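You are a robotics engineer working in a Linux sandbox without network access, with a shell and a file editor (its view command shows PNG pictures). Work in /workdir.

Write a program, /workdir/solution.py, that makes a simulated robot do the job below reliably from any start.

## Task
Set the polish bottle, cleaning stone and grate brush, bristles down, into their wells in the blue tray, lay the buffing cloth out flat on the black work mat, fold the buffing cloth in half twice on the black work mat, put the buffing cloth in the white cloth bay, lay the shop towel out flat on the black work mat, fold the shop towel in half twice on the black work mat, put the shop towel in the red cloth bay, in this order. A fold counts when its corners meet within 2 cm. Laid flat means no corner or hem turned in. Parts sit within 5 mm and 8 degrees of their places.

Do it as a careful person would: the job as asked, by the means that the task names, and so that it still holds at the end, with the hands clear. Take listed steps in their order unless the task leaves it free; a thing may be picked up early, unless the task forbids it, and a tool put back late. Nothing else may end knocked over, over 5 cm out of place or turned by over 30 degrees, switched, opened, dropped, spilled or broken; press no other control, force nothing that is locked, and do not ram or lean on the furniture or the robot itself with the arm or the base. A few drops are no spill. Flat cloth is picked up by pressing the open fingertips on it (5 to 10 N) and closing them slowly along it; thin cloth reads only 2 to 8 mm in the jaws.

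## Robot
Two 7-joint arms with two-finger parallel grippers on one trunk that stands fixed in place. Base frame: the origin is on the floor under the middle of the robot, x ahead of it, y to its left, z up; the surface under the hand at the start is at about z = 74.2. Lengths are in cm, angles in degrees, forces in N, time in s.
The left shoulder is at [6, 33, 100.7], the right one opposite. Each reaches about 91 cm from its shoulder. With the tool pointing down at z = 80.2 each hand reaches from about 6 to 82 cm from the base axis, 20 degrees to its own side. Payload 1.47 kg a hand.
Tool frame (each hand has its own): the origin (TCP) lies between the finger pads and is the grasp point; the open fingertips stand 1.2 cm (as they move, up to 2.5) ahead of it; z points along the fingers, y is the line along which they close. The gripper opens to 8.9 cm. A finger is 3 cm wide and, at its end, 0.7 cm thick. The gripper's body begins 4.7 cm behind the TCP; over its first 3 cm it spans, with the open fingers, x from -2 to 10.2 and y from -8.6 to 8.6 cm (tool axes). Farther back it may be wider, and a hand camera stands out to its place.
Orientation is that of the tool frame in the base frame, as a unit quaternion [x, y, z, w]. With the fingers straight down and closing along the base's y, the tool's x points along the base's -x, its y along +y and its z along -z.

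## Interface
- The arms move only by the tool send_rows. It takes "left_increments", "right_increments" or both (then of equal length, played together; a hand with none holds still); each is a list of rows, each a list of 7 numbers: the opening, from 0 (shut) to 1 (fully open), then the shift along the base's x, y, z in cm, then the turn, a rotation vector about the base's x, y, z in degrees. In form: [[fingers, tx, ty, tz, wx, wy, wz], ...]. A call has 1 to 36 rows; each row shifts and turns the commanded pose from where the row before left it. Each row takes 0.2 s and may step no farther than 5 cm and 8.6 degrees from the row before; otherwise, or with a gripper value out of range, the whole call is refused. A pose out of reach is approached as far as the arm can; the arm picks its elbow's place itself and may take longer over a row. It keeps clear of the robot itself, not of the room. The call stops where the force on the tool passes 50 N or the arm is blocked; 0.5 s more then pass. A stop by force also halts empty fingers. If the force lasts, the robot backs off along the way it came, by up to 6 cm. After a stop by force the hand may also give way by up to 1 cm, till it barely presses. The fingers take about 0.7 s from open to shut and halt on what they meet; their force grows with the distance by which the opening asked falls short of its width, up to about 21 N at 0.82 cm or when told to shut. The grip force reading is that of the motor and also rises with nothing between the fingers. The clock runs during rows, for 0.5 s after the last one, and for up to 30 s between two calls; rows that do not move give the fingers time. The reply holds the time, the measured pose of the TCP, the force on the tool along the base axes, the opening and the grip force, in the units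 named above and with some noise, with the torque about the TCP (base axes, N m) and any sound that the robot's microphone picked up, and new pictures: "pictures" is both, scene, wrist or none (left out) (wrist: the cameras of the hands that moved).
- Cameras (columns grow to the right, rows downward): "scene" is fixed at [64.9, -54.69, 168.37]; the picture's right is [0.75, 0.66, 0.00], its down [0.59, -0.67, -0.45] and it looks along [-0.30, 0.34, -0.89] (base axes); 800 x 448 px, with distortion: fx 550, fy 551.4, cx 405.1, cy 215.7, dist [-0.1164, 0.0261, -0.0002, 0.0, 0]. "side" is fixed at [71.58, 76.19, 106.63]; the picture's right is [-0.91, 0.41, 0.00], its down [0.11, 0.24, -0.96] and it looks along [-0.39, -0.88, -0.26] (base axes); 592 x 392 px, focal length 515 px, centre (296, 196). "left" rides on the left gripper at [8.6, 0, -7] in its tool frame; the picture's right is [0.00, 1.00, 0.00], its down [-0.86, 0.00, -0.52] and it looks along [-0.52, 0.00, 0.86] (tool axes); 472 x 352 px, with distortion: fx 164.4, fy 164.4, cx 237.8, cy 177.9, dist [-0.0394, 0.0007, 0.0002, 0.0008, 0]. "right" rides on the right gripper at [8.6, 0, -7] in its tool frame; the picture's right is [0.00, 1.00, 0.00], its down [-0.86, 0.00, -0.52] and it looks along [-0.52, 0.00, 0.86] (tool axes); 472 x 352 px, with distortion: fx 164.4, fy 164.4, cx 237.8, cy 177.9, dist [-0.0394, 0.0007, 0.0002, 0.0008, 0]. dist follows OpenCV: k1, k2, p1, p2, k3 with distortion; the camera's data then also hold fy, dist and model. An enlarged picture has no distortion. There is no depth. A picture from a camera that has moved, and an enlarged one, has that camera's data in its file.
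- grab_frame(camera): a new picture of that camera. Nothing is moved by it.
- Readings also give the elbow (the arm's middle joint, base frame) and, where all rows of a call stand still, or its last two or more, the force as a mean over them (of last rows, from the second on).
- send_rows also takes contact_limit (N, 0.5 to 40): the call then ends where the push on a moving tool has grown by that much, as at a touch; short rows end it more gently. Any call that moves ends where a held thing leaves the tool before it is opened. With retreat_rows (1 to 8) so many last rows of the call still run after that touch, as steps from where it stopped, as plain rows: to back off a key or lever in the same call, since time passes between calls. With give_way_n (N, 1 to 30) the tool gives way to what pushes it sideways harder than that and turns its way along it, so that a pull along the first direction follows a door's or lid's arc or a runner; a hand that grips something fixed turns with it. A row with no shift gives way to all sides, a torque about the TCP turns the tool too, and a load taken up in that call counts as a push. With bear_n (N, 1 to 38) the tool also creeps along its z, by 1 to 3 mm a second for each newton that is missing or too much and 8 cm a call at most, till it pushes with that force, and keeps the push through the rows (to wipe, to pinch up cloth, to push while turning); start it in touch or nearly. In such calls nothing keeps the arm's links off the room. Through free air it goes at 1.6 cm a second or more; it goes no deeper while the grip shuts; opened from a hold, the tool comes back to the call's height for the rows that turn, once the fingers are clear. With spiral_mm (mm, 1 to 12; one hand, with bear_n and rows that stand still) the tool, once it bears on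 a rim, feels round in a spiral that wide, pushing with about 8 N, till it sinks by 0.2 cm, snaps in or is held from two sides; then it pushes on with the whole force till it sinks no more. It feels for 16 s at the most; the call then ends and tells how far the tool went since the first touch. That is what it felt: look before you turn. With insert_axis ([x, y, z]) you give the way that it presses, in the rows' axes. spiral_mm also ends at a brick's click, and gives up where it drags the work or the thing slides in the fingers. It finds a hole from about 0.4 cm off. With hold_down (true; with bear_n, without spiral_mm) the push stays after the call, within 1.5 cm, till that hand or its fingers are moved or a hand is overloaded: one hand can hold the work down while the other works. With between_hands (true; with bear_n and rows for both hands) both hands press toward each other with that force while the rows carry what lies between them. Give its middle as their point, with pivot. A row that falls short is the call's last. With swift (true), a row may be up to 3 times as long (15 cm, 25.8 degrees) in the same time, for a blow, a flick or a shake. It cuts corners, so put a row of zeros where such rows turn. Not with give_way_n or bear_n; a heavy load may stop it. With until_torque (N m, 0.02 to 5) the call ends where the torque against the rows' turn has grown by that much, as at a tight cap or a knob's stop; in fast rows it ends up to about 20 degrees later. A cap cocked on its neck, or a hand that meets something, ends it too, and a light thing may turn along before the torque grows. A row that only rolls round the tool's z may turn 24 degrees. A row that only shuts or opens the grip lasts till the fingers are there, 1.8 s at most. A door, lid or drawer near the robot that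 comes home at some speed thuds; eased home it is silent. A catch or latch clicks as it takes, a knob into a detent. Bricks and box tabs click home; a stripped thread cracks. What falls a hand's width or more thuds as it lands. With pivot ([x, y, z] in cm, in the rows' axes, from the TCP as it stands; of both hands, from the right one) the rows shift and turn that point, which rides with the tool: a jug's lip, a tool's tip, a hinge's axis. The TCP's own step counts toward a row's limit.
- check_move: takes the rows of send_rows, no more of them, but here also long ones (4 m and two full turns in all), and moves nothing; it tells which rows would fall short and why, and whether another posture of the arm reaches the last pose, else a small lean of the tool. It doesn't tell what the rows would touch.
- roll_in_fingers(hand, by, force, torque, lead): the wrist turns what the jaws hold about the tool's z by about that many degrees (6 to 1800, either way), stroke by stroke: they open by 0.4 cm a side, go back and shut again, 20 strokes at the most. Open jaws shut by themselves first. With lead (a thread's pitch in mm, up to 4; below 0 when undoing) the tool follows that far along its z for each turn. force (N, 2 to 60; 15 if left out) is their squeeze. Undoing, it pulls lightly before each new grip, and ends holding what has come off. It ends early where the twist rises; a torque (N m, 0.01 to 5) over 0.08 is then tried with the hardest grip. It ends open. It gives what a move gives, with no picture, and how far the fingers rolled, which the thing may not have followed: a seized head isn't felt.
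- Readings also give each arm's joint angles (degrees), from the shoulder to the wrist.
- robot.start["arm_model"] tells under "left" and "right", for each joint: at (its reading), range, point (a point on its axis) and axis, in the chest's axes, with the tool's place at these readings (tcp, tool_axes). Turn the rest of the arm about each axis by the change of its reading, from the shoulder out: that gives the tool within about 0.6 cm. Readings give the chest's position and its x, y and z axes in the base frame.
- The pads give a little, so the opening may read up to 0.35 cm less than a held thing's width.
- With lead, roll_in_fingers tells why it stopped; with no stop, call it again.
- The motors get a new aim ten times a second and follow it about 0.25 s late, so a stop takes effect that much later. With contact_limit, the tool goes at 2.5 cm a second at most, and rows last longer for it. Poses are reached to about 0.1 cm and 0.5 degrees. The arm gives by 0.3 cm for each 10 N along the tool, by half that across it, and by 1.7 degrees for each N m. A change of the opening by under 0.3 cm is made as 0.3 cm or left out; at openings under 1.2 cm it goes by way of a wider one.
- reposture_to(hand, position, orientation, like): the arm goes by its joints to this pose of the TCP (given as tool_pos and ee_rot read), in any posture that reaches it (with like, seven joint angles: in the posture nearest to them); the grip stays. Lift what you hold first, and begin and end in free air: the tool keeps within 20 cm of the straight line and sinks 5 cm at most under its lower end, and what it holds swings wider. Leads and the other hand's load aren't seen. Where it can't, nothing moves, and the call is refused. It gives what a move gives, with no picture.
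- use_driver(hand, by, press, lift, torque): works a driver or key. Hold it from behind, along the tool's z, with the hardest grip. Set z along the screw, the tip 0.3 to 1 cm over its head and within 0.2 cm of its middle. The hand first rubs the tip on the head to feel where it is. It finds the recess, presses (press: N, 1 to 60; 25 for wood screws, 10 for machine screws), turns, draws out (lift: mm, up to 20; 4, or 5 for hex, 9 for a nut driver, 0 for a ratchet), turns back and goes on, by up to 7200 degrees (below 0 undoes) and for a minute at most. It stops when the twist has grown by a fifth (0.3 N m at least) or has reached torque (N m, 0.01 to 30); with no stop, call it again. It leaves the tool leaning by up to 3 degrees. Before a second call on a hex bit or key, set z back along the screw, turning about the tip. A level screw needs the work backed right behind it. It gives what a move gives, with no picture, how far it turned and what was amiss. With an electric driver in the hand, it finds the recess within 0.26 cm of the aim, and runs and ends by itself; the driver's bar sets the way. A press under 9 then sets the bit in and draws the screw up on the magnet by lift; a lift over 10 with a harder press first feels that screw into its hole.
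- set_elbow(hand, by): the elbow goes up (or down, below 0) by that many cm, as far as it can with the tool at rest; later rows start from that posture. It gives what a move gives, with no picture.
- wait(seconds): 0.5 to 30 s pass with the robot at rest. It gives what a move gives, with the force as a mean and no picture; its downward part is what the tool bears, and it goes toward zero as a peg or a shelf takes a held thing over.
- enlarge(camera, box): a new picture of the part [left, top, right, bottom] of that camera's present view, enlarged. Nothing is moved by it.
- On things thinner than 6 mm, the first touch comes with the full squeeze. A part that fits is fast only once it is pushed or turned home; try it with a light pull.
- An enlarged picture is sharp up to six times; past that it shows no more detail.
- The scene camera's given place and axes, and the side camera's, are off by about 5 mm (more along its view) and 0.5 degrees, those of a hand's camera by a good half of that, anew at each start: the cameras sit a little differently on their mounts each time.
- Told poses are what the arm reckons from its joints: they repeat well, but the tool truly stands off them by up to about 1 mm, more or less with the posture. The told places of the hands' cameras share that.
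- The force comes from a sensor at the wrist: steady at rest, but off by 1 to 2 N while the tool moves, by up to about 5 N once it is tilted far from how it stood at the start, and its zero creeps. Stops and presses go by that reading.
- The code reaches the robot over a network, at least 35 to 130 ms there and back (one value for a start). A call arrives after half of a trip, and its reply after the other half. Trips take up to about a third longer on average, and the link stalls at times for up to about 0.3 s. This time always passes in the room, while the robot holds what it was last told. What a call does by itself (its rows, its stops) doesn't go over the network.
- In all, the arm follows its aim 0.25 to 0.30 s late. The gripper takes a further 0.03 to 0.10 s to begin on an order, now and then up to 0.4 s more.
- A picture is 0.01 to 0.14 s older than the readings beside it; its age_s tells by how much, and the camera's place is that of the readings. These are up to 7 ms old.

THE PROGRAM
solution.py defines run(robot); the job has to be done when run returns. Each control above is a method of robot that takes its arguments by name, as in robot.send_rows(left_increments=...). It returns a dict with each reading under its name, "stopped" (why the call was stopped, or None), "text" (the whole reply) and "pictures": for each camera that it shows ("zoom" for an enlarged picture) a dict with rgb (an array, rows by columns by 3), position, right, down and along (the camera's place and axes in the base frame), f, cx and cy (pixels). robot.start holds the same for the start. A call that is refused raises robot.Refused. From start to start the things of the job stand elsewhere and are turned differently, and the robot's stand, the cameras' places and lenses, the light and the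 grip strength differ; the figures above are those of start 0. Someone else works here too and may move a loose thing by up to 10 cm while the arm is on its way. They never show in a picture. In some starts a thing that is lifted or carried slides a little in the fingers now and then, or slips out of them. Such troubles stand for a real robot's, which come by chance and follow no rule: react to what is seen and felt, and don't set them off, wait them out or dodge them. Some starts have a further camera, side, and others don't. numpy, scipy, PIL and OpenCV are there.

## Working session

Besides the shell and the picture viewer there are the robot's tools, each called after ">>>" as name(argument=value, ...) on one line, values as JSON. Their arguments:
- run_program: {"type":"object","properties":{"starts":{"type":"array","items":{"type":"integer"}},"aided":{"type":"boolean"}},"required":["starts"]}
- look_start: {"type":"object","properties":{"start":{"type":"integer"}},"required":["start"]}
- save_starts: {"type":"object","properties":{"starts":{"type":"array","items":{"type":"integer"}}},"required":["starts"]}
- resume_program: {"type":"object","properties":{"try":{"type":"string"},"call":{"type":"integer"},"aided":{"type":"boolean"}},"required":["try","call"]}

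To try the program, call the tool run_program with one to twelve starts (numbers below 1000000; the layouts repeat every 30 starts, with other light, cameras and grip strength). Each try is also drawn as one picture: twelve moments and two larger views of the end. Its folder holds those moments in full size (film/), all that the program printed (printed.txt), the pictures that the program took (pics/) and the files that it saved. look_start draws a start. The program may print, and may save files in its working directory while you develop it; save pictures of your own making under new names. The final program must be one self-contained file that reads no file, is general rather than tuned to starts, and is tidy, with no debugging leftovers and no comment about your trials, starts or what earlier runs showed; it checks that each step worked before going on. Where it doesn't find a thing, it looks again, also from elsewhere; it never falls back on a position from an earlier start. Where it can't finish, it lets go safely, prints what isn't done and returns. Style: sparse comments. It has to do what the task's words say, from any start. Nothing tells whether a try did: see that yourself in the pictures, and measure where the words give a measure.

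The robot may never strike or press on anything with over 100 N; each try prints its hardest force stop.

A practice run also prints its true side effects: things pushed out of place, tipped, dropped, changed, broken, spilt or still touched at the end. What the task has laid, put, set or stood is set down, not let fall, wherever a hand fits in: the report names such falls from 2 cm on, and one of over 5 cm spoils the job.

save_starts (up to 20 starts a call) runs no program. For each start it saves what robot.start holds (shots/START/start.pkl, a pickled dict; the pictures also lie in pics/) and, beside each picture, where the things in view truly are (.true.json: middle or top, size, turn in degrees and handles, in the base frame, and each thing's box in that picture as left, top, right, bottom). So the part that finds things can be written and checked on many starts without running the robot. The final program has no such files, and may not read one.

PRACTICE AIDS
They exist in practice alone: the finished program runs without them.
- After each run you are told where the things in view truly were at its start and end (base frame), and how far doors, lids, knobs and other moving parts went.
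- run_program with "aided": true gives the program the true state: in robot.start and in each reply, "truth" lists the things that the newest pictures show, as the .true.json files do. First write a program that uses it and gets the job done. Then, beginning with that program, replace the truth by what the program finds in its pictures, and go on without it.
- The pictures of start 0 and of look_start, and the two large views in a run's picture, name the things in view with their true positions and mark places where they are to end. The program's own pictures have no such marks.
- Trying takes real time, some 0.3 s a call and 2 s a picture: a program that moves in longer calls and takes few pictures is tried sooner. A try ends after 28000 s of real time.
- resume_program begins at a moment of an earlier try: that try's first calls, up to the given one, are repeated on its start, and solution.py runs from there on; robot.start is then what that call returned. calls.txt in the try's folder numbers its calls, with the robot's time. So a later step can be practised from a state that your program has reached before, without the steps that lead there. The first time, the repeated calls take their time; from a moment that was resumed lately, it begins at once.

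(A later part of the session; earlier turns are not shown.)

```bash
cd /workdir; cat src/p6_cloth.py
```

```text
# ---------------------------------------------------------------- handling cloth

INSET = 1.7
# Paths of the hands: distance along the way, height, lean.
TRAIL = ((-12, 101.5, 0), (5.6, 84, 10), (9.6, 79.3, 28), (10.2, 77.1, 35))
FLIP = ((20.8, 83.5, 0), (15.9, 86.5, 0), (9.9, 85, 5), (6, 80.5, 12), (2.3, 78.3, 12))
LIFT_OFF = ((1.5, 81.4, 20), (5, 85.9, 5), (9, 88.9, 0), (10, 93.4, 0), (10, 104, 0))
SLIDE_IN = ((4, 99, 30), (11.5, 95, 30), (10.5, 91, 30), (4, 86.5, 30), (-.5, 82.5, 30), (-6.2, 77.8, 30))
SCOOP_FROM_HEM = 4.6
# A packet's layers, from the top: how far their corners follow a stroke, and how high they stand.
FOLLOW, RISE = np.array([[.75], [.5], [.25], [0]]), vec(1.4, 1.1, .3, 0)
TUNE = dict(flip=1, bite=3.4)


class Grip:
    """A pinch at a cloth's edge: the inner finger rests on the cloth, the outer one sweeps the edge toward it."""

    def __init__(self, edge, out, yaw, layers=1, bite=BITE - .1):
        self.edge, self.out, self.yaw, self.layers, self.bite = edge, out, yaw, layers, bite
        self.widths = np.linspace(bite + 1.3, .7, 10)

    def pose(self, width, lean, inward, height, finger):
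        """The station that has the tip of the inner (1) or outer (-1) finger so far inward of the edge, and so high."""
        _, across, along = tool_axes(self.yaw, -self.out * lean).T
        tip = vec(self.edge - self.out * inward, MAT + height)
        place = tip - along * finger_reach(width) + finger * across * np.sign(across[:2] @ self.out) * width / 2
        return dict(to=place, yaw=self.yaw, lean=-self.out * lean, width=width)

    def station(self, width, above=0):
        """The hand leans just enough for the outer finger to reach the mat beside the cloth."""
        drop, steepest = (.11, 2.5) if self.layers == 1 else (.19, 6)
        return self.pose(width, min(np.degrees(drop / (width + .7)), steepest), self.bite, drop - .1 + above, 1)

    def under(self, inward, width, above=0):
        return self.pose(width, 35, inward, .45 + above, -1)

    def sweep(self):
        stations = [self.station(width) for width in self.widths]
        return [dict(rows=3)] + [dict(by=(b['to'] - a['to']) * (1, 1, 0), lean=b['lean'], width=b['width']) for a, b in zip(stations, stations[1:])]


class Folder(Bench):
    def __init__(self, robot):
        super().__init__(robot)
        self.cloth = self.last_seen = self.flat = None

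    def work_spot(self):
        """Where the middle of a spread cloth is best: on the mat, in easy reach, and away from the bottle."""
        x, y = self.mat.place[:2]
        spot = vec(np.clip(47, x - 1, x + 1.6), y + 2.2)
        return spot - (.6, 0) if spare_reach('left', vec(spot - (0, CLOTH / 2), MAT)) < 3 else spot

    def see(self, views, around):
        low = np.maximum(around - 26, self.mat.place[:2] - (23, 50))
        high = np.minimum(around + 26, self.mat.place[:2] + (40, 59))
        return find_sheet(self.cloth, views, Grid(low, high, .15), MAT + .1)

    def look_over(self, around, height):
        x, y = np.clip(around[0], 40, 56), around[1]
        if y > self.mat.place[1] + 12:
            self.make_way('left')
            goals = {'left': (vec(x, y, height + 8), 270)}
        elif y < self.mat.place[1] - 20:
            goals = {'right': (vec(max(around[0], 34), y + 6, height), -270)}
        else:
            y = max(y, self.mat.place[1] - 8)
            goals = {'left': (vec(x, y + 12, height), 270), 'right': (vec(x, y - 12, height), -90)}
        self.fly(goals, 92 if len(goals) == 1 else 90)
        return [self.look(hand) for hand in goals]

    def inspect(self):
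        """The cloth's whole outline, sought first where it was last known to be."""
        mat = self.mat.place[:2]
        for around in (self.last_seen, mat + (0, 34), mat, mat + (14, 36), mat + (0, 18), mat - (0, 15)):
            views = []
            for height in (94, 97, 100):
                views = views + self.look_over(around, height)
                sheet = self.see(views, around)
                if not sheet:
                    break
                around = self.last_seen = sheet.centre
                if sheet.is_whole:
                    return sheet
        raise Trouble(f'the {self.cloth.name} is not to be found')

    def close_ups(self, corners):
        """For each hand, an enlarged picture from straight above of a corner, given with its ways out."""
        spots, goals = {h: corner - 2 * ways.sum(0) for h, (corner, ways) in corners.items()}, {}
        for h, spot in spots.items():
            yaw = 270 if h == 'left' else -90 if spot[1] > self.tray.place[1] + 9 else -270
            goals[h] = vec(np.clip(spot[0], 32, 62), spot[1] + 8.6 * toward(yaw)[1], 92), yaw
        self.fly(goals, 90)
        views = {}
        for h, spot in spots.items():
            pixel = np.clip(self.look(h).project(vec(spot, MAT + 1))[0], (62, 46), (410, 306))
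            box = [int(v) for v in vec(pixel - (62, 46), pixel + (62, 46))]
            views[h] = View(self.call_camera('enlarge', h, box=box), self.mounts[h])
            HOOK(self, 'close', h, *corners[h])
        return views

    def lower_corner(self, sheet, k):
        """Where a near corner of the bottom layer is: as on the flat cloth, unless that has been moved."""
        return self.flat.corners[k] if norm(self.flat.corners[k] - sheet.corners[k]) < 3 else sheet.corners[k]

    def aim(self, sheet, grips_on, play=1.5):
        """Hovers over the grips that grips_on names for an outline, and returns them as seen from there."""
        grips = grips_on(sheet)
        if len(grips) > 1 and norm(grips['left'].edge - grips['right'].edge) < 18:
            raise Trouble('there is no room for both hands on the cloth')
        self.fly({h: (vec(g.station(4)['to'][:2], 86), g.yaw) for h, g in grips.items()}, 86)
        closer = self.see(sheet.views + [self.look(h) for h in grips], sheet.centre)
        if not closer or max(norm(grips[h].edge - g.edge) for h, g in grips_on(closer).items()) > play:
            raise Trouble('the cloth is not where it was')
        return grips_on(closer)

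    def pinch(self, grips):
        self.move({h: [g.station(g.widths[0], above) for above in (4, .8)] for h, g in grips.items()})
        self.move({h: [dict(g.station(g.widths[0], .25), rows=2), dict(rows=1)] for h, g in grips.items()})
        self.move({h: g.sweep() for h, g in grips.items()}, bear_n=6, may_empty=True)
        self.move({h: [dict(by=-.22 * self.axes(h)[:, 2], rows=2)] for h in grips}, may_empty=True)
        self.shut(list(grips))

    def shut(self, hands):
        """Shuts the jaws hard: on soft cloth they may halt early, and then need a new run at it."""
        loose = hands
        for again in range(4):
            if again:
                self.move({h: [dict(width=self.opening(h) + .4)] for h in loose}, may_empty=True)
            self.move({h: [dict(width=0)] for h in loose}, may_empty=True)
            loose = [h for h in loose if self.now[h + '_gripper_force'] < 11]
            if not loose:
                break

    def check_pinch(self, hands):
        if any(self.opening(h) < .08 or self.width[h] > 0 for h in hands):
            raise Trouble('the cloth is not in the fingers')

    def corner_grip(self, sheet, side, end, yaw):
        """The grip on that side of the outline, at its first (0) or second (1) corner."""
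        out = sheet.outs[side]
        place = sheet.corners[(side + end) % 4] + leftward(out) * INSET * (1 - 2 * end)
        return Grip(sheet.edge(place, out), out, yaw + wrap(bearing(out) + 90 - yaw, 180))

    def far_grips(self, sheet):
        return {'right': self.corner_grip(sheet, 1, 0, -90), 'left': self.corner_grip(sheet, 1, 1, 270)}

    def tighten(self, most):
        """Draws the hem between the hands straight, and returns half their distance."""
        along = unit(self.place('left') - self.place('right'))
        self.move({h: [dict(by=SIDE[h] * along * most / 2, rows=int(most / .25))] for h in HANDS}, contact_limit=2)
        pull = (self.force('right') - self.force('left')) @ along / 2
        self.move({h: [dict(by=-SIDE[h] * along * np.clip((pull - .5) * .04, 0, .3), rows=2)] for h in HANDS})
        self.check_pinch(HANDS)
        return norm(self.place('left') - self.place('right')) / 2

    def carry_hem(self, half, stations, **options):
        """Moves the hem between the hands through stations of its middle, its outward bearing, and a lean along that."""
        paths = {h: [] for h in HANDS}
        for middle, angle, lean in stations:
            for h, yaw in zip(HANDS, (270, -90)):
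                place = middle + vec(leftward(toward(angle)), 0) * SIDE[h] * half
                paths[h].append(dict(to=place, yaw=yaw + angle, lean=toward(angle) * lean + reaching_lean(h, place) * (place[2] > 85)))
        self.move(paths, **options)
        self.check_pinch(HANDS)

    def press(self, strokes, shift=None, layers=1, lean=(0, 0), **options):
        """Shut fingers come down on the cloth along their stations, press on it, and draw it along."""
        paths = {}
        for h, (way, yaw) in strokes.items():
            axes = tool_axes(yaw, lean)
            tip = axes[:, 2] * finger_reach(0) - UP * (np.abs(axes[2, :2]) @ (1.5, .7))
            paths[h] = [dict(to=vec(xy, MAT - .1 + .1 * layers + up) - tip, yaw=yaw, lean=lean, width=0, rows=2) for xy, up in way]
        self.move({h: [dict(path[0], z=80)] + path for h, path in paths.items()}, may_empty=True)
        self.move({h: [dict(rows=2)] + ([dict(by=vec(shift[h], 0), rows=int(2 * norm(shift[h])) + 1)] if shift else []) for h in strokes},
                  bear_n=3, may_empty=True, **options)

    def press_drag(self, strokes, *how):
        self.press(strokes, *how)
        self.move({h: [dict(by=.6 * UP, rows=2), dict(z=80)] for h in strokes}, may_empty=True)

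    def slip_off(self, hands):
        self.move({h: [dict(width=1.8, rows=2), dict(by=-3 * self.axes(h)[:, 2], rows=2), dict(z=82, lean=(0, 0))] for h in hands}, may_empty=True)

    def shortfall(self, sheet):
        return -spare_reach('right', self.far_grips(sheet)['right'].station(4)['to'])

    def fetch(self, sheet):
        """Draws the far hem toward the right hand's reach with a left fingertip on a corner; it must not cross the mat's edge."""
        self.make_way('left')
        need, (x, y) = self.shortfall(sheet) + 1.5, self.mat.place[:2]
        left_lags = bearing(sheet.outs[1]) < -12 and sheet.tips[NEAR_LEFT][0] > max(34, x - 15)
        k, side = (NEAR_LEFT, 2) if left_lags else (NEAR_RIGHT, 0)
        spot = sheet.tips[k] - vec(1.1, 1.7) @ sheet.ways_out(k)
        nearest = max(29, x - (20 if spot[1] > y + 18.3 else 16))
        shift = vec(max(nearest - spot[0], sheet.sides[side] - CLOTH - min(need / .6, 10)), min(y + 19 - sheet.rim[:, 1].min(), 0))
        if shift[0] > -3:
            spot = sheet.corners[FAR_RIGHT] - 2.2 * (sheet.outs[0] + sheet.outs[1])
            aside = np.clip(sheet.corners[FAR_RIGHT][1] - y - 17.5, 0, need / .75)
            shift = -vec(np.clip((need - aside * .75) / .6, 0, max(sheet.sides[0] - 21, 1)), aside)
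        self.fly({'left': (vec(spot, 86), 270)}, 86)
        self.press_drag({'left': ([(spot, 0)], 270)}, {'left': shift})
        self.last_seen = sheet.centre + shift / 2

    def spread(self, sheet):
        """Lifts the cloth by its far corners till it hangs free, and lays it out trailing."""
        self.pinch(self.aim(sheet, self.far_grips))
        self.check_pinch(HANDS)
        self.move({h: [dict(by=vec(-sheet.outs[1], 3))] for h in HANDS}, step=2)
        half = self.tighten(3)
        spot = self.last_seen = self.work_spot()
        middle, angle = (self.place('left') + self.place('right')) / 2, bearing(self.place('left') - self.place('right')) - 90
        self.carry_hem(half, [(vec(max(middle[0] - 10, 36), middle[1] - 2, 104), angle, 0), (vec(max(spot[0] - 17, 27.5), spot[1], 104), 0, 0)], step=3)
        self.carry_hem(half, [(vec(spot + (x, 0), z), 0, lean) for x, z, lean in TRAIL], step=2)
        self.slip_off(HANDS)

    def iron(self, sheet):
        """Presses out the arch that the pinch leaves along the far hem, and takes up the slack at the near corners."""
        out = sheet.outs[1]
        for marks in ((.065, .66), (.34, .935)):
            edges = [sheet.edge(sheet.corners[FAR_RIGHT] + leftward(out) * mark * sheet.sides[1], out) for mark in marks]
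            self.press_drag({h: ([(edge - out * inward, up) for inward, up in ((.7, 1.6), (1.2, .7), (1.5, .15))], yaw + bearing(out))
                             for h, yaw, edge in zip(('right', 'left'), (-90, 270), edges)})
        spots = {h: sheet.corners[k] - 2 * (sheet.outs[k] + sheet.outs[k - 1]) for h, k in (('right', NEAR_RIGHT), ('left', NEAR_LEFT))}
        self.press_drag({h: ([(spots[h], .15)], self.yaw(h)) for h in HANDS}, {h: -1.6 * out + .4 * SIDE[h] * leftward(out) for h in HANDS})

    def crimp(self, sheet):
        """Leaves a slight ridge by the near right corner, so that this layer will later rise in the pinch with the one above."""
        grip, bite = self.corner_grip(sheet, 0, 0, 0), self.cloth.bite
        over, wide, narrow = (grip.pose(width, 0, BITE, height, 1) for width, height in ((2.8, .8), (2.8, .1), (1.2, .1)))
        self.fly({'right': (wide['to'] + 5 * UP, grip.yaw)}, 86)
        if bite < BITE:
            self.pinch({'right': Grip(grip.edge, grip.out, grip.yaw, 1, bite)})
        else:
            self.go('right', over, dict(wide, rows=3))
            self.go('right', dict(rows=3), dict(by=(narrow['to'] - wide['to']) * (1, 1, 0), width=1.2, rows=5), bear_n=6, may_empty=True)
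        self.go('right', dict(by=vec(grip.out * .4, 1.5), width=1.8, rows=2), dict(z=84, lean=(0, 0)), may_empty=True)

    def smooth_off(self, ahead, strokes):
        """Lets a turned-over edge go, strokes it open with the trailing fingers by these lengths, and presses it down to these heights."""
        paths = {}
        for h, (length, height) in strokes.items():
            low = MAT + finger_reach(2.4) + height
            paths[h] = [dict(by=vec(ahead * .8, 0), width=2.4, rows=2),
                        dict(by=vec(ahead * (length - 2.2), 0), z=low + 1, lean=self.lean(h) - ahead * (self.lean(h) @ ahead), rows=3),
                        dict(by=vec(ahead * 1.2, 0), z=low + .4, rows=3), dict(by=vec(ahead * .2, 0), z=low, rows=3), dict(rows=2),
                        dict(by=vec(ahead * .3, 1), rows=2), dict(z=82)]
        self.move(paths, may_empty=True)

    def first_fold(self, sheet):
        """Far corners onto near corners."""
        self.flat = sheet
        self.crimp(sheet)
        self.pinch(self.aim(sheet, self.far_grips))
        self.check_pinch(HANDS)
        self.move({h: [dict(by=vec(-sheet.outs[1] * 1.5, 3))] for h in HANDS}, step=2)
        half = self.tighten(1.5)
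        out = sheet.outs[3]
        goal = sheet.corners[[NEAR_LEFT, NEAR_RIGHT]].mean(0) - out * .3
        self.last_seen = goal - out * CLOTH / 4
        self.carry_hem(half, [(vec(goal - out * s, z), bearing(-out) + 1.4, lean) for s, z, lean in FLIP], step=2)
        self.smooth_off(out, {h: (3.5, .15) for h in HANDS})

    def true_up(self, sheet):
        """Draws the upper layer onto the lower corners if it misses them: by its hem where it falls short, else near the crease."""
        corners = {h: (self.lower_corner(sheet, k), sheet.ways_out(k)) for h, k in (('right', NEAR_RIGHT), ('left', NEAR_LEFT))}
        views, strokes, shifts, worst = self.close_ups(corners), {}, {}, 0
        for h, (corner, ways) in corners.items():
            top = (raised_corners(self.cloth, views[h], corner, ways[::-1]) + [corner])[0]
            miss = top - corner
            SEEN(self, 'hem', h, ways @ miss)
            spot = top - vec(9.5 if miss @ ways[0] > 0 else 3.5, 3.5) @ ways
            strokes[h], shifts[h] = ([(spot, 1), (spot, .3)], 90 + 180 * SIDE[h]), -.8 * miss + (0, .2)
            worst = max(worst, norm(miss))
        if not 1.5 < worst < 6:
            return False
        self.fly({h: (vec(way[0][0], 84), yaw) for h, (way, yaw) in strokes.items()}, 86)
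        self.press_drag(strokes, shifts, 2)
        return True

    def second_fold(self, sheet):
        """Right end onto left end. The hands lean apart, to have room so close together."""
        start, goal = (self.lower_corner(sheet, k) for k in (NEAR_RIGHT, NEAR_LEFT))
        out, far = sheet.outs[0], leftward(sheet.outs[0])
        bites, leans = {'left': BITE, 'right': self.cloth.bite}, {'left': -14, 'right': 12}
        self.pinch(self.aim(sheet, lambda s: {'right': Grip(s.edge(start + far * INSET, out), out, bearing(far), 2, bites['right'])}))
        HOOK(self, 'right')
        inset = (self.place('right')[:2] - start) @ far
        if not (.2 if bites['right'] < BITE else .25) < self.opening('right') < .7:
            raise Trouble('the two layers are not both in the fingers')
        self.go('right', dict(by=vec(-far * .65, 0), z=77.3, lean=far * 15, rows=3))
        place = sheet.corners[FAR_RIGHT] - far * 1.8
        self.pinch(self.aim(sheet, lambda s: {'left': Grip(s.edge(place, out), out, bearing(far) + 180, 2, bites['left'])}, 4))
        HOOK(self, 'left')
        self.check_pinch(HANDS)
        apart = (self.place('left') - self.place('right'))[:2] @ far + .5
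        share = np.clip((spare_reach('left', self.place('left')) - 2) / 5, 0, 1)
        self.move({'left': [dict(by=vec(-out + far * .6 * share, 3), lean=far * leans['left'] * share)],
                   'right': [dict(by=vec(-out + far * .1 * share, 3), lean=far * (15 - 3 * share))]}, step=2)
        if self.shows([start + far * a - out * b for a in (.8, 1.4, 2, 2.6) for b in (.3, .7, 1.1, 1.5)]):
            raise Trouble('a layer has stayed on the mat')
        paths, ahead = {}, sheet.outs[2]
        across = -leftward(ahead)
        for h in HANDS:
            line, short = goal + across * (inset + .4 - (BITE - bites['right']) / 2 + apart * (h == 'left')), BITE - bites[h]
            paths[h] = [dict(to=vec(line - ahead * (s + short * (s - CLOTH / 2) / 18), z), yaw=bearing(across) + 180 * (h == 'left'),
                             lean=across * leans[h] - ahead * lean) for s, z, lean in FLIP]
        self.last_seen = sheet.centre + ahead * CLOTH / 4
        self.move(paths, step=2)
        self.check_pinch(HANDS)
        self.smooth_off(ahead, {'left': (bites['left'] + .5, 1.2), 'right': (bites['right'] + .5, .45)})
        self.move({h: [dict(by=vec(-far * leans[h] / 3, 4), lean=(0, 0))] for h in HANDS})
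        self.park('left')
        if bites['right'] == BITE:
            low = MAT + finger_reach(0) + .8
            self.go('right', *[dict(to=vec(goal + across * INSET - ahead * s, low + up), width=0, rows=rows)
                               for s, up, rows in ((6, 4, 1), (6, .2, 3), (5, 0, 2), (1.5, 0, 6), (.8, .8, 2), (.8, 4, 1))], may_empty=True)

    def shows(self, spots):
        """Whether the right hand's camera sees the cloth on some of these spots of the mat."""
        view = View(self.call_camera('grab_frame', 'right'), self.mounts['right'])
        uv, seen = view.project(layers((spots, MAT + .1)))
        share = colour(self.cloth.tint, view.sample(uv[None]))[0] * seen
        SEEN(self, 'behind', share.sum(), seen.sum())
        return share.sum() > 3

    def scoop(self, grip):
        """One finger slides under the edge, the other closes on it from above."""
        for depth, width in ((1.5, 4.5), (2.1, 3.5), (1, 4)):
            stages = np.linspace((depth, width), (depth + .3, 1.3), 9)
            self.go('right', dict(grip.under(*stages[0]), rows=6), dict(rows=1), *[grip.under(*stage) for stage in stages], dict(rows=1), may_empty=True)
            self.go('right', dict(grip.under(depth + .3, .4), width=0), may_empty=True)
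            if self.now['right_gripper_force'] < 11:
                self.shut(['right'])
            HOOK(self, 'closed')
            if self.opening('right') < .7:
                break
        self.check_pinch(['right'])

    def lift_packet(self, sheet):
        """Takes the packet by its last crease while the left hand holds it still, and lifts it till it hangs free."""
        out = sheet.outs[0]
        place = sheet.corners[NEAR_LEFT] + leftward(out) * SCOOP_FROM_HEM + out * 13
        grip = self.aim(sheet, lambda s: {'right': Grip(s.edge(place, out), out, bearing(out) - 90 * TUNE['flip'] * np.sign(self.cloth.bay[0]))})['right']
        self.go('right', grip.under(-1, 4.5, 5), grip.under(-.8, 4.5, .6), dict(grip.under(-.6, 4.5), rows=3))
        pin, yaw = sheet.edge(place, -out) + out * 3.9, bearing(out) + 360
        self.fly({'left': (vec(pin - out * 5, 86), yaw)}, 88)
        self.press({'left': ([(pin, 1.2), (pin, .3)], yaw)}, None, 4, out * 12, hold_down=True)
        self.scoop(grip)
        self.go('left', dict(by=.6 * UP, rows=2), dict(by=vec(-out, 3)), dict(by=vec(-out * 14, 12), lean=(0, 0)), may_empty=True)
        HOOK(self, 'scooped')
        self.park('left')
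        here = self.place('right')[:2]
        self.go('right', *[dict(to=vec(here - out * back, z), lean=-out * lean) for back, z, lean in LIFT_OFF], step=2)
        self.go('right', dict(yaw=min(self.yaw('right'), -130)))
        self.raise_elbow('right')

    def put_away(self, sheet):
        """Draws the packet in over the bay's outer wall, so that it lies down in one piece."""
        self.refit_tray()
        self.lift_packet(sheet)
        side, yaw = np.sign(self.cloth.bay[0]), bearing(self.tray.axes[:, 0]) - 270
        outward, hem = self.tray.axes[:2, :2].T * side
        bay = self.in_tray(self.cloth.bay)[:2] + TUNE['flip'] * hem * (6 - SCOOP_FROM_HEM)
        self.go('right', dict(to=vec(max(bay[0], 40), bay[1], 104), yaw=yaw), step=3)
        self.raise_elbow('right', 8)
        HOOK(self, 'over')
        self.last_seen = bay
        tilt = side * toward(np.clip(bearing(bay - SHOULDER['right']), -4, 4))
        self.go('right', *[dict(to=vec(bay + outward * s, z), lean=tilt * lean) for s, z, lean in SLIDE_IN], step=1.5)
        self.check_pinch(['right'])
        self.go('right', dict(by=vec(-outward * .4, .3), width=2.4, rows=2), dict(by=vec(-outward, 2), rows=3), dict(by=3 * UP), dict(z=92, lean=(0, 0)), may_empty=True)

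    def square_up(self, bottom, ways, room, enough):
        """Strokes the packet's upper layers onto its bottom corner, and returns how far apart the four corners then lie."""
        strokes, lead = Grid((-3, -3), (5.1, 4.1), .2).xy.reshape(-1, 2), vec(0, 1)
        for attempt in range(4):
            view = self.close_ups({'right': (bottom, ways)})['right']
            ends = sorted((ways @ (end - bottom) for end in raised_corners(self.cloth, view, bottom, ways)), key=lambda end: end[1])
            if not ends:
                return np.inf
            top = ends[0]
            lead = np.clip(ends[1] - top, (-1, 0), (.7, 3)) if len(ends) > 1 else lead
            corners = np.array([top, top + lead, (top + lead) / 2, (0, 0)])
            shift = min(strokes, key=lambda s: widest_gap(np.c_[corners + FOLLOW * s, RISE]) + .04 * norm(s))
            gap = widest_gap(np.c_[corners, RISE])
            SEEN(self, 'corners', np.array(ends), bottom, ways, gap, shift)
            spot = bottom + (top - np.where(shift < -.4, 5.5, 2.6)) @ ways
            if gap < enough or gap > 5.5 or norm(shift) < .4 or attempt == 3 or min(room(spot), room(spot + shift @ ways)) < 2:
                return widest_gap(corners)
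            yaw = wrist_yaw('right', spot, bearing(ways[0]), 180, -270)
            self.fly({'right': (vec(max(spot[0], 30), spot[1], 90), yaw)}, 90)
            self.press_drag({'right': ([(spot, 1.2), (spot, .3)], yaw)}, {'right': (shift + .15 * unit(shift)) @ ways}, 4, (-15 * (spot[0] < 32), 0))
            self.go('right', dict(to=vec(max(spot[0], 32), spot[1], 90), lean=(0, 0)))
            STEP(self, 'square', None)

    def room_on_mat(self, points):
        return room_within(points, self.mat, 2 * MAT_RIM[0])

    def room_in_bay(self, points):
        return room_within(points, Pose(self.in_tray(self.cloth.bay), self.tray.axes), BAY_SIZE)

    def settle(self, sheet):
        """Squares the packet up in its bay, where its bottom layer stands out at the hems."""
        if self.room_in_bay(sheet.rim) < -1.5:
            return np.inf
        ways = self.tray.axes[:2, 1::-1].T * np.sign(self.cloth.bay[0]) * [[TUNE['flip']], [1]]
        corner = sheet.corners[(sheet.corners @ ways.sum(0)).argmax()]
        self.close_ups({'right': (corner, ways)})
        shift = vec(2.2, 1) if TUNE['flip'] > 0 else vec(-2.7, -1)
        spot = corner - (vec(4.8, 4.5) if TUNE['flip'] > 0 else vec(5, 3.5)) @ ways
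        SEEN(self, 'ways', ways, spot)
        yaw = bearing(self.tray.axes[:, 0]) - 270
        self.fly({'right': (vec(max(spot[0], 30), spot[1], 90), yaw)}, 90)
        self.press_drag({'right': ([(spot, 1.2), (spot, .3)], yaw)}, {'right': shift @ ways}, 4, (-15 * (spot[0] < 32), 0))
        self.go('right', dict(to=vec(max(spot[0], 32), spot[1], 90), lean=(0, 0)))
        sheet = self.inspect()
        STEP(self, 'square', sheet)
        self.close_ups({'right': (corner, ways)})
        return 0

    def lay_down(self):
        """Lowers whatever cloth the hands hold onto the mat and lets it go."""
        holding = [h for h in HANDS if self.width[h] < .1 and self.opening(h) > .08]
        if holding and min(self.place(h)[2] for h in holding) > 81:
            shift = self.work_spot() - np.mean([self.place(h)[:2] for h in holding], 0)
            if norm(shift) > 20:
                self.move({h: [dict(z=104, lean=(0, 0)), dict(by=vec(shift - (6, 0), 0))] for h in holding}, step=3)
                shift = vec(12, 0)
            self.move({h: [dict(by=vec(shift * .8, 0), z=78.5)] for h in holding}, step=2)
            self.last_seen = self.work_spot()
        elif holding:
            self.move({h: [dict(z=min(self.place(h)[2], 77.8))] for h in holding}, step=2, may_empty=True)

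    def withdraw(self):
        """Opens the hands a little and takes them up and apart, the left one first."""
        def rise(hand):
            here = self.place(hand)
            inward = unit(SHOULDER[hand] - here[:2]) * np.clip(4 - spare_reach(hand, here), 0, 4)
            self.go(hand, dict(width=max(self.width[hand], 1.8), rows=2), dict(by=-2 * self.axes(hand)[:, 2] + vec(inward, 0), rows=2),
                    dict(z=max(here[2], 84)), may_empty=True)
        for step in (self.lay_down, lambda: rise('left'), lambda: self.park('left'), lambda: rise('right')):
            try:
                step()
            except Trouble as trouble:
                print(f'While letting go: {trouble}')

    def lay_flat_or_fold(self, sheet, tries):
        on_mat = self.room_on_mat(sheet.rim) > -.5 and self.shortfall(sheet) < 0
        clear_of_bottle = sheet.corners[NEAR_RIGHT][1] > self.in_tray(BOTTLE.well)[1] + 8.6
        square = abs(bearing(-sheet.outs[3])) < 2.5 and norm(sheet.centre - self.work_spot()) < 1.6
        in_place = on_mat and clear_of_bottle and (square or tries['spread'] > 2)
        if in_place and sheet.is_flat() and tries['iron']:
            STEP(self, 'flat', sheet)
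            tries['true up'] = 0
            self.first_fold(sheet)
        elif in_place and sheet.measures(CLOTH, CLOTH, 3.2) and tries['iron'] < 2:
            tries['iron'] += 1
            self.iron(sheet)
        elif self.shortfall(sheet) > -.7:
            self.fetch(sheet)
        else:
            tries['spread'] += 1
            tries['iron'], self.flat = 0, None
            self.spread(sheet)

    def pack(self, cloth):
        """Takes the cloth into its bay, each step chosen by the outline that the last one left; returns the gap of its corners."""
        self.cloth, self.flat, tries = cloth, None, Counter()
        self.last_seen = self.mat.place[:2] + cloth.bay * (1.4, 0) + (3, 36)
        while tries['step'] < 24 and tries['trouble'] < 6:
            tries['step'] += 1
            try:
                sheet = self.inspect()
                if self.room_in_bay(sheet.centre) > 0:
                    STEP(self, 'bay', sheet)
                    tries['trouble'] += 3
                    return self.settle(sheet)
                if self.flat and sheet.area < 300:
                    STEP(self, 'fold2', sheet)
                    self.park('left')
                    if cloth.bite == BITE:
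                        self.square_up(self.lower_corner(sheet, NEAR_LEFT), sheet.ways_out(NEAR_LEFT), self.room_on_mat, 1.85)
                    else:
                        self.close_ups({'right': (self.lower_corner(sheet, NEAR_LEFT), sheet.ways_out(NEAR_LEFT))})
                    self.put_away(sheet)
                elif self.flat and sheet.measures(CLOTH / 2 + .3, CLOTH + .2, 3):
                    STEP(self, 'fold1', sheet)
                    tries['true up'] += 1
                    if tries['true up'] > 4 or not self.true_up(sheet):
                        tries['true up'] = 4
                        self.second_fold(sheet)
                else:
                    self.lay_flat_or_fold(sheet, tries)
            except Trouble as trouble:
                print(f'{cloth.name}: {trouble}')
                tries['trouble'] += 1
                self.withdraw()
        raise Trouble(f'the {cloth.name} is not folded in its bay')
```

```bash
cd /workdir; cat src/p0_head.py src/p2_things.py src/p3_body.py src/p5_sheets.py src/p9_run.py
```

```text
"""Packs the grill care kit: three parts into their wells, two cloths folded twice into their bays."""
from collections import Counter

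import cv2
import numpy as np
from scipy.spatial.transform import Rotation

HANDS = ('left', 'right')
TABLE, MAT, STRIP, WELL_FLOOR, TRAY_TOP = 74.0, 74.2, 76.35, 74.4, 77.0
UP = np.array([0., 0., 1.])


class Trouble(Exception):
    """A step could not be done."""


def vec(*v):
    return np.hstack(v).astype(float)


def norm(v):
    return float(np.linalg.norm(v))


def unit(v):
    return np.asarray(v, float) / max(norm(v), 1e-9)


def bearing(v):
    return float(np.degrees(np.arctan2(v[1], v[0])))


def toward(angle):
    return vec(np.cos(np.radians(angle)), np.sin(np.radians(angle)))


def turn(*rotvec):
    return Rotation.from_rotvec(vec(*rotvec), degrees=True).as_matrix()


def wrap(angle, period=360):
    return (angle + period / 2) % period - period / 2


class Part:
    """A part's own frame lies in its middle, x along its length, z up when it stands as it should."""

    def __init__(self, name, size, well, model, tint, grip_height):
        self.name, self.size, self.well, self.model = name, vec(size), vec(well), model
        self.tint, self.grip_height = tint, grip_height

    def resting(self, xy, angle, lie, floor=MAT):
        axes = turn(0, 0, angle) @ turn(LIES[lie])
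        return Pose(vec(xy, floor + np.abs(axes[2]) @ self.size / 2), axes)


LIES = {'upright': (0, 0, 0), 'side': (90, 0, 0), 'end': (0, 90, 0), 'back': (180, 0, 0)}
BOTTLE = Part('polish bottle', (3.8, 3.8, 11.9), (-12.78, 9.58), Model([
    layers((circle(1.15), 4.25), (circle(1.15), 5.95)),
    layers((circle(1.75), -5.95), (circle(1.9), -5.7), (circle(1.9), 2.7), (circle(1.7), 3.5), (circle(1.1), 4.2))]), 'blue', 7.6)
STONE = Part('cleaning stone', (7.1, 3.1, 4.2), (-4.08, 9.58), Model(faces=box_faces(7.05, 3.05, 4.2)), 'grey', 4.2)
BRUSH = Part('grate brush', (14.1, 2.9, 3.8), (9.42, 9.58), Model([
    layers((rectangle(14.1, 2.2), -.3), (rectangle(14.1, 2.9), .1), (rectangle(14.1, 2.9), 1.5), (rectangle(14.1, 2.2), 1.9))]), 'tan', 4.2)
PARTS = (BOTTLE, STONE, BRUSH)
WELL_RIMS = [circle(1.97, BOTTLE.well, 24), rectangle(7.27, 3.3, STONE.well), rectangle(14.3, 3.1, BRUSH.well)]
WELLS = Model(rings=[layers((rim, 0)) for rim in WELL_RIMS])
TRAY_RIM = rectangle(36.4, 25.2)
TRAY_HULL = layers((TRAY_RIM, TABLE - STRIP), (TRAY_RIM, 0), (rectangle(36.4, 18.8, (0, -3.2)), TRAY_TOP - STRIP))
MAT_RIM = rectangle(36, 33.6)
WORK_MAT = Model(rings=[layers((MAT_RIM, 0))], spacing=1)
WHITE_BAY, RED_BAY, BAY_SIZE = vec(-9, -3.2), vec(9, -3.2), vec(17.6, 18)


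def figures(part):
    """For each way a part can lie: its height above the floor, edges and colours as seen from above, and the turns to try."""
    half, whole = np.arange(0, 180, 7.5), np.arange(0, 360, 7.5)
    if part is BOTTLE:
        cap = rectangle(1.3, 1.6, (5.1, 0))
        return {'upright': (11.9, [circle(1.15, sides=6)], [(circle(.8), 'blue')], [0]),
                'end': (2.2, [rectangle(9.6, 3.9, (-1.15, 0))], [(cap, 'blue'), (rectangle(1, 1.6, (3.1, 0)), 'white')], whole)}
    if part is STONE:
        return {lie: (z, [rectangle(a, b)], [(rectangle(a - 1.4, b - 1.4), 'grey')], half)
                for lie, (a, b, z) in {'upright': (7.1, 3.1, 4.2), 'side': (7.1, 4.2, 3.1), 'end': (4.2, 3.1, 7.1)}.items()}
    block = rectangle(14.1, 2.2, (0, -.8))
    return {'upright': (3.6, [rectangle(14.1, 2.9)], [(rectangle(13, 2), 'tan')], half),
            'side': (2.6, [block], [(rectangle(13, 1.4, (0, -.8)), 'tan')], whole),
            'back': (2, [rectangle(14.1, 2.9)], [(rectangle(13, 2.9), 'tan')], half),
            'end': (14.1, [rectangle(2.2, 2.9, (.8, 0))], [(rectangle(1.6, 2.2, (.8, 0)), 'tan')], whole)}


# ---------------------------------------------------------------- the arms

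SHOULDER = {'left': vec(6, 33), 'right': vec(6, -33)}
SIDE = {'left': 1, 'right': -1}
FULL_WIDTH = 8.9
FINGERS_DOWN = np.diag([-1., 1., -1.])


def tool_axes(yaw, lean=(0, 0)):
    """Yaw 0 has the camera toward the robot; lean is the level vector, in degrees, along which the fingers point."""
    return turn(lean[1], -lean[0], 0) @ turn(0, 0, yaw) @ FINGERS_DOWN


def finger_reach(width):
    """How far the fingertips stand ahead of the TCP."""
    return np.sqrt(5.4 ** 2 - (max(width - 1.9, 0) / 2) ** 2) - 2.88


def spare_reach(hand, place):
    """How much farther the upright tool could go from its shoulder."""
    return np.sqrt(72.3 ** 2 - max(place[2] - 77, 0) ** 2) - norm(place[:2] - SHOULDER[hand])


def reaching_lean(hand, place):
    return unit(place[:2] - SHOULDER[hand]) * np.clip((1 - spare_reach(hand, place)) / .38, 0, 35)


def wrist_yaw(hand, place, yaw, period=360, near=None):
    """The yaw, among those that differ by the period, that the wrist reaches best."""
    middle = bearing(place[:2] - SHOULDER[hand]) + SIDE[hand] * 172
    options = [yaw + k * period for k in range(-12, 13)]
    allowed = [a for a in options if abs(a - middle) < 168] or [min(options, key=lambda a: abs(a - middle))]
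    return min(allowed, key=lambda a: abs(a - (middle if near is None else near)))


class Body:
    def __init__(self, robot):
        self.robot, self.now = robot, robot.start
        self.width = {h: self.opening(h) if self.opening(h) > 5 else 0 for h in HANDS}
        self.mounts = {h: Mount() for h in HANDS}

    def place(self, hand):
        return vec(self.now[hand + '_tool_pos'])

    def axes(self, hand):
        return Rotation.from_quat(self.now[hand + '_ee_rot']).as_matrix()

    def opening(self, hand):
        return self.now[hand + '_opening']

    def force(self, hand):
        return vec(self.now[hand + '_ft_force'])

    def lean(self, hand):
        z = self.axes(hand)[:, 2]
        return unit(z[:2]) * np.degrees(np.arctan2(norm(z[:2]), -z[2]))

    def yaw(self, hand):
        lean = self.lean(hand)
        yaw = bearing(-turn(-lean[1], lean[0], 0) @ self.axes(hand)[:, 0])
        wound = bearing(self.place(hand)[:2] - SHOULDER[hand]) + SIDE[hand] * (171 + self.now[hand + '_joint angles'][6])
        return wound + wrap(yaw - wound)

    def call(self, control, **arguments):
        try:
            self.now = getattr(self.robot, control)(**arguments)
        except self.robot.Refused as refusal:
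            raise Trouble(f'{control} was refused: {refusal}')
        return self.now

    def call_camera(self, control, hand, **arguments):
        return next(iter(getattr(self.robot, control)(camera=hand, **arguments)['pictures'].values()))

    def look(self, hand):
        return View(self.call_camera('grab_frame', hand), self.mounts[hand], self.opening(hand))

    def plan(self, paths, step, spin):
        """Rows for each hand's stations, which may give: to, by, z, yaw, lean, width and the least number of rows."""
        at = {h: dict(to=self.place(h), yaw=self.yaw(h), lean=self.lean(h), width=self.width[h]) for h in paths}
        rows = {h: [] for h in paths}
        for index in range(max(map(len, paths.values()))):
            goal, count = {}, 1
            for h, path in paths.items():
                station = path[index] if index < len(path) else {}
                g = goal[h] = {key: station.get(key, value) for key, value in at[h].items()}
                g['to'], g['lean'] = vec(g['to']) + station.get('by', 0), vec(g['lean'])
                g['to'][2] = station.get('z', g['to'][2])
                swing = abs(g['yaw'] - at[h]['yaw']) + norm(g['lean'] - at[h]['lean'])
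                count = max(count, station.get('rows', 1), int(np.ceil(max(norm(g['to'] - at[h]['to']) / step, swing / spin) - .02)))
            for h, g in goal.items():
                poses = [{key: value + (g[key] - value) * k / count for key, value in at[h].items()} for k in range(count + 1)]
                for a, b in zip(poses, poses[1:]):
                    twist = Rotation.from_matrix(tool_axes(b['yaw'], b['lean']) @ tool_axes(a['yaw'], a['lean']).T)
                    rows[h].append(vec(np.clip(b['width'] / FULL_WIDTH, 0, 1), b['to'] - a['to'], twist.as_rotvec(degrees=True)).tolist())
            at = goal
        return rows, at

    def move(self, paths, step=4.5, spin=8.2, may_empty=False, **options):
        """Moves the hands together; tells whether a touch ended it, and raises Trouble for any other early end."""
        rows, goal = self.plan(paths, step, spin)
        for first in range(0, max(map(len, rows.values())), 36):
            self.call('send_rows', **{h + '_increments': r[first:first + 36] for h, r in rows.items()}, **options)
            self.width.update({h: r[first:first + 36][-1][0] * FULL_WIDTH for h, r in rows.items()})
            stop = self.now['stopped']
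            if stop and 'as much as was asked' in stop:
                return True
            if stop and may_empty and 'left the tool' in stop:
                return False
            if stop:
                raise Trouble(stop)
        free = slice(2) if 'bear_n' in options else slice(3)
        if any(norm((self.place(h) - g['to'])[free]) > 1.2 for h, g in goal.items()):
            raise Trouble('a hand fell short of its place')
        return False

    def go(self, hand, *stations, **options):
        return self.move({hand: stations}, **options)

    def raise_elbow(self, hand, play=35):
        """Brings the arm back into the upright plane through its hand: clear of the walls and of its joints' ends."""
        share = 1
        for _ in range(6):
            joints = vec(self.now[hand + '_joint angles'])
            if abs(joints[2]) < play and abs(joints[4]) < min(play, 15):
                return
            upright = vec(bearing(self.place(hand)[:2] - SHOULDER[hand]), joints[1] * np.cos(np.radians(joints[2])), 0, joints[3], 0, joints[5:])
            try:
                self.call('reposture_to', hand=hand, position=self.place(hand).tolist(), orientation=self.now[hand + '_ee_rot'],
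                          like=(joints + share * (upright - joints)).tolist())
                if share == 1:
                    return
                share = 1
            except Trouble:
                share /= 2

    def fly(self, goals, height=92):
        """Takes empty hands, over everything on the table, to their goals: a place and a yaw each."""
        paths = {}
        for h, (place, yaw) in goals.items():
            here, there = self.place(h), vec(place[:2], max(place[2], height))
            rise = vec(here[:2], max(here[2], height))
            paths[h] = [dict(to=rise, lean=reaching_lean(h, rise)), dict(to=there, yaw=yaw, lean=reaching_lean(h, there))]
            if place[2] < height:
                paths[h].append(dict(to=place, lean=reaching_lean(h, place)))
        if all(self.place(h)[2] > height - .5 for h in goals):
            paths = {h: path[1:] for h, path in paths.items()}
        self.move(paths)
        for h in goals:
            self.raise_elbow(h)




# ---------------------------------------------------------------- cloths as seen

CLOTH = 27.8
NEAR_RIGHT, FAR_RIGHT, FAR_LEFT, NEAR_LEFT = range(4)
BITE = 3.4


class Cloth:
    """The bite is the breadth of edge that buckles up cleanly when two layers are pinched."""

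    def __init__(self, name, tint, bay, bite):
        self.name, self.tint, self.bay, self.bite = name, tint, bay, bite


CLOTHS = (Cloth('buffing cloth', 'yellow', WHITE_BAY, BITE), Cloth('shop towel', 'green', RED_BAY, 1.7))


def leftward(v):
    return vec(-v[1], v[0])


class Sheet:
    """A cloth's outline from above. Side k runs counter-clockwise from corner k to the next."""

    def __init__(self, rim, views, is_whole):
        self.rim, self.views, self.is_whole = rim, views, is_whole
        self.area = cv2.contourArea(np.float32(rim))
        box = cv2.boxPoints(cv2.minAreaRect(np.float32(rim)))
        self.centre = vec(box.mean(0))
        tips = sorted(box, key=lambda p: (bearing(p - self.centre) + 180) % 360)
        for k in list(range(4)) * 3:
            tips[k] = rim[(rim @ leftward(tips[k - 1] - tips[(k + 1) % 4])).argmax()]
        self.tips = np.roll(tips, -np.argmin(np.sum(tips, 1)), 0)
        self.outs = np.array([-leftward(unit(self.tips[(k + 1) % 4] - self.tips[k])) for k in range(4)])
        self.corners = np.array([self.full_corner(k) for k in range(4)])
        self.sides = np.linalg.norm(np.roll(self.corners, -1, 0) - self.corners, axis=1)
        self.gaps = np.array([np.linalg.norm(rim - corner, axis=1).min() for corner in self.corners])

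    def full_corner(self, k):
        """Where the corner would be if none of it were turned in."""
        near, outs = self.rim[np.linalg.norm(self.rim - self.tips[k], axis=1) < 5], self.outs[[k - 1, k]]
        return np.linalg.lstsq(outs, (near @ outs.T).max(0), rcond=.05)[0]

    def edge(self, place, out):
        """The outermost point of the cloth in front of a finger at this place."""
        ahead = self.rim[np.abs((self.rim - place) @ leftward(out)) < 1.2]
        return place + out * ((ahead - place) @ out).max() if len(ahead) else place

    def ways_out(self, k):
        """The outward directions at corner k: across the near or far hem, and across the right or left one."""
        return self.outs[[(3, 0), (1, 0), (1, 2), (3, 2)][k], ]

    def measures(self, depth, width, play):
        """Whether it is a rectangle so deep, away from the robot, and so wide."""
        return np.abs(self.sides - (depth, width, depth, width)).max() < play and self.gaps.max() < play + .3

    def is_flat(self):
        return self.measures(CLOTH + .5, CLOTH + .5, 1.25) and self.gaps.max() < 1.05 and self.area > 712


def find_sheet(cloth, views, grid, z):
    shown, weights = np.zeros(grid.shape), np.zeros(grid.shape)
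    for view in views:
        rgb, seen = view.plan(grid, z)
        weight = seen / (((grid.xy - view.place[:2]) ** 2).sum(-1) + (view.place[2] - z) ** 2) ** 3
        shown, weights = shown + weight * colour(cloth.tint, rgb), weights + weight
    mask = cv2.morphologyEx(np.uint8(shown > .6 * weights), cv2.MORPH_CLOSE, np.ones((5, 5)))
    contours = cv2.findContours(mask, cv2.RETR_EXTERNAL, cv2.CHAIN_APPROX_NONE)[0]
    rim = max(contours, key=cv2.contourArea, default=None)
    if rim is None or cv2.contourArea(rim) * grid.cell ** 2 < 20:
        return None
    columns, rows = rim[:, 0].T
    is_whole = cv2.erode(np.uint8(weights > 0), np.ones((5, 5)))[rows, columns].all()
    return Sheet(grid.xy[rows, columns], views, is_whole)


def raised_corners(cloth, view, corner, ways):
    """Where the bright lines of up to two upturned edges, which run along ways[0], end; the clearer one comes first."""
    steps = Grid((-7, -6), (3.5, 3.5), .04)
    rgb = view.sample(view.project(np.dstack([corner + steps.xy @ ways, np.full(steps.shape, MAT + 1.3)]))[0])
    glow = cv2.GaussianBlur(np.log(rgb[..., 1]), (0, 0), sigmaX=.7, sigmaY=2)
    ridge = (glow - np.maximum(np.roll(glow, 4, 1), np.roll(glow, -4, 1))) * (np.roll(colour(cloth.tint, rgb), 5, 1) > .2)
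    merit = np.clip(ridge, 0, .09) - .027
    ends = []
    for _ in range(2):
        total = merit.copy()
        for row in range(1, len(total)):
            last = total[row - 1]
            total[row] += np.maximum(last, np.maximum(np.roll(last, 1), np.roll(last, -1)) - .012)
        row, column = np.unravel_index(total.argmax(), total.shape)
        if total.max() < 1:
            break
        ends.append(corner + steps.xy[row, column] @ ways)
        for row in range(row, -1, -1):
            column += total[row, max(column - 1, 0):column + 2].argmax() - (column > 0)
            merit[row, max(column - 5, 0):column + 6] = -.027
    return ends


def widest_gap(points):
    return np.linalg.norm(points[:, None] - points, axis=-1).max()


def room_within(points, pose, size):
    """How far these points keep inside a rectangle."""
    return (size / 2 - np.abs((points - pose.place[:2]) @ pose.axes[:2, :2])).min()


# ---------------------------------------------------------------- the job

def run(robot):
    folder, to_do = Folder(robot), list(PARTS + CLOTHS)
    try:
        views = folder.survey()
        for part in PARTS:
            folder.stow(part, views)
            to_do.remove(part)
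        folder.park('right')
        folder.calibrate_left()
        for cloth in CLOTHS:
            gap = folder.pack(cloth)
            to_do.remove(cloth)
            if gap > 2:
                print(f'Not done: the {cloth.name} is at its bay, but its corners are not seen to meet within 2 cm.')
    except Trouble as trouble:
        print(f'Stopped: {trouble}. Not done: {", ".join(thing.name for thing in to_do)}.')
    folder.back_off()
```

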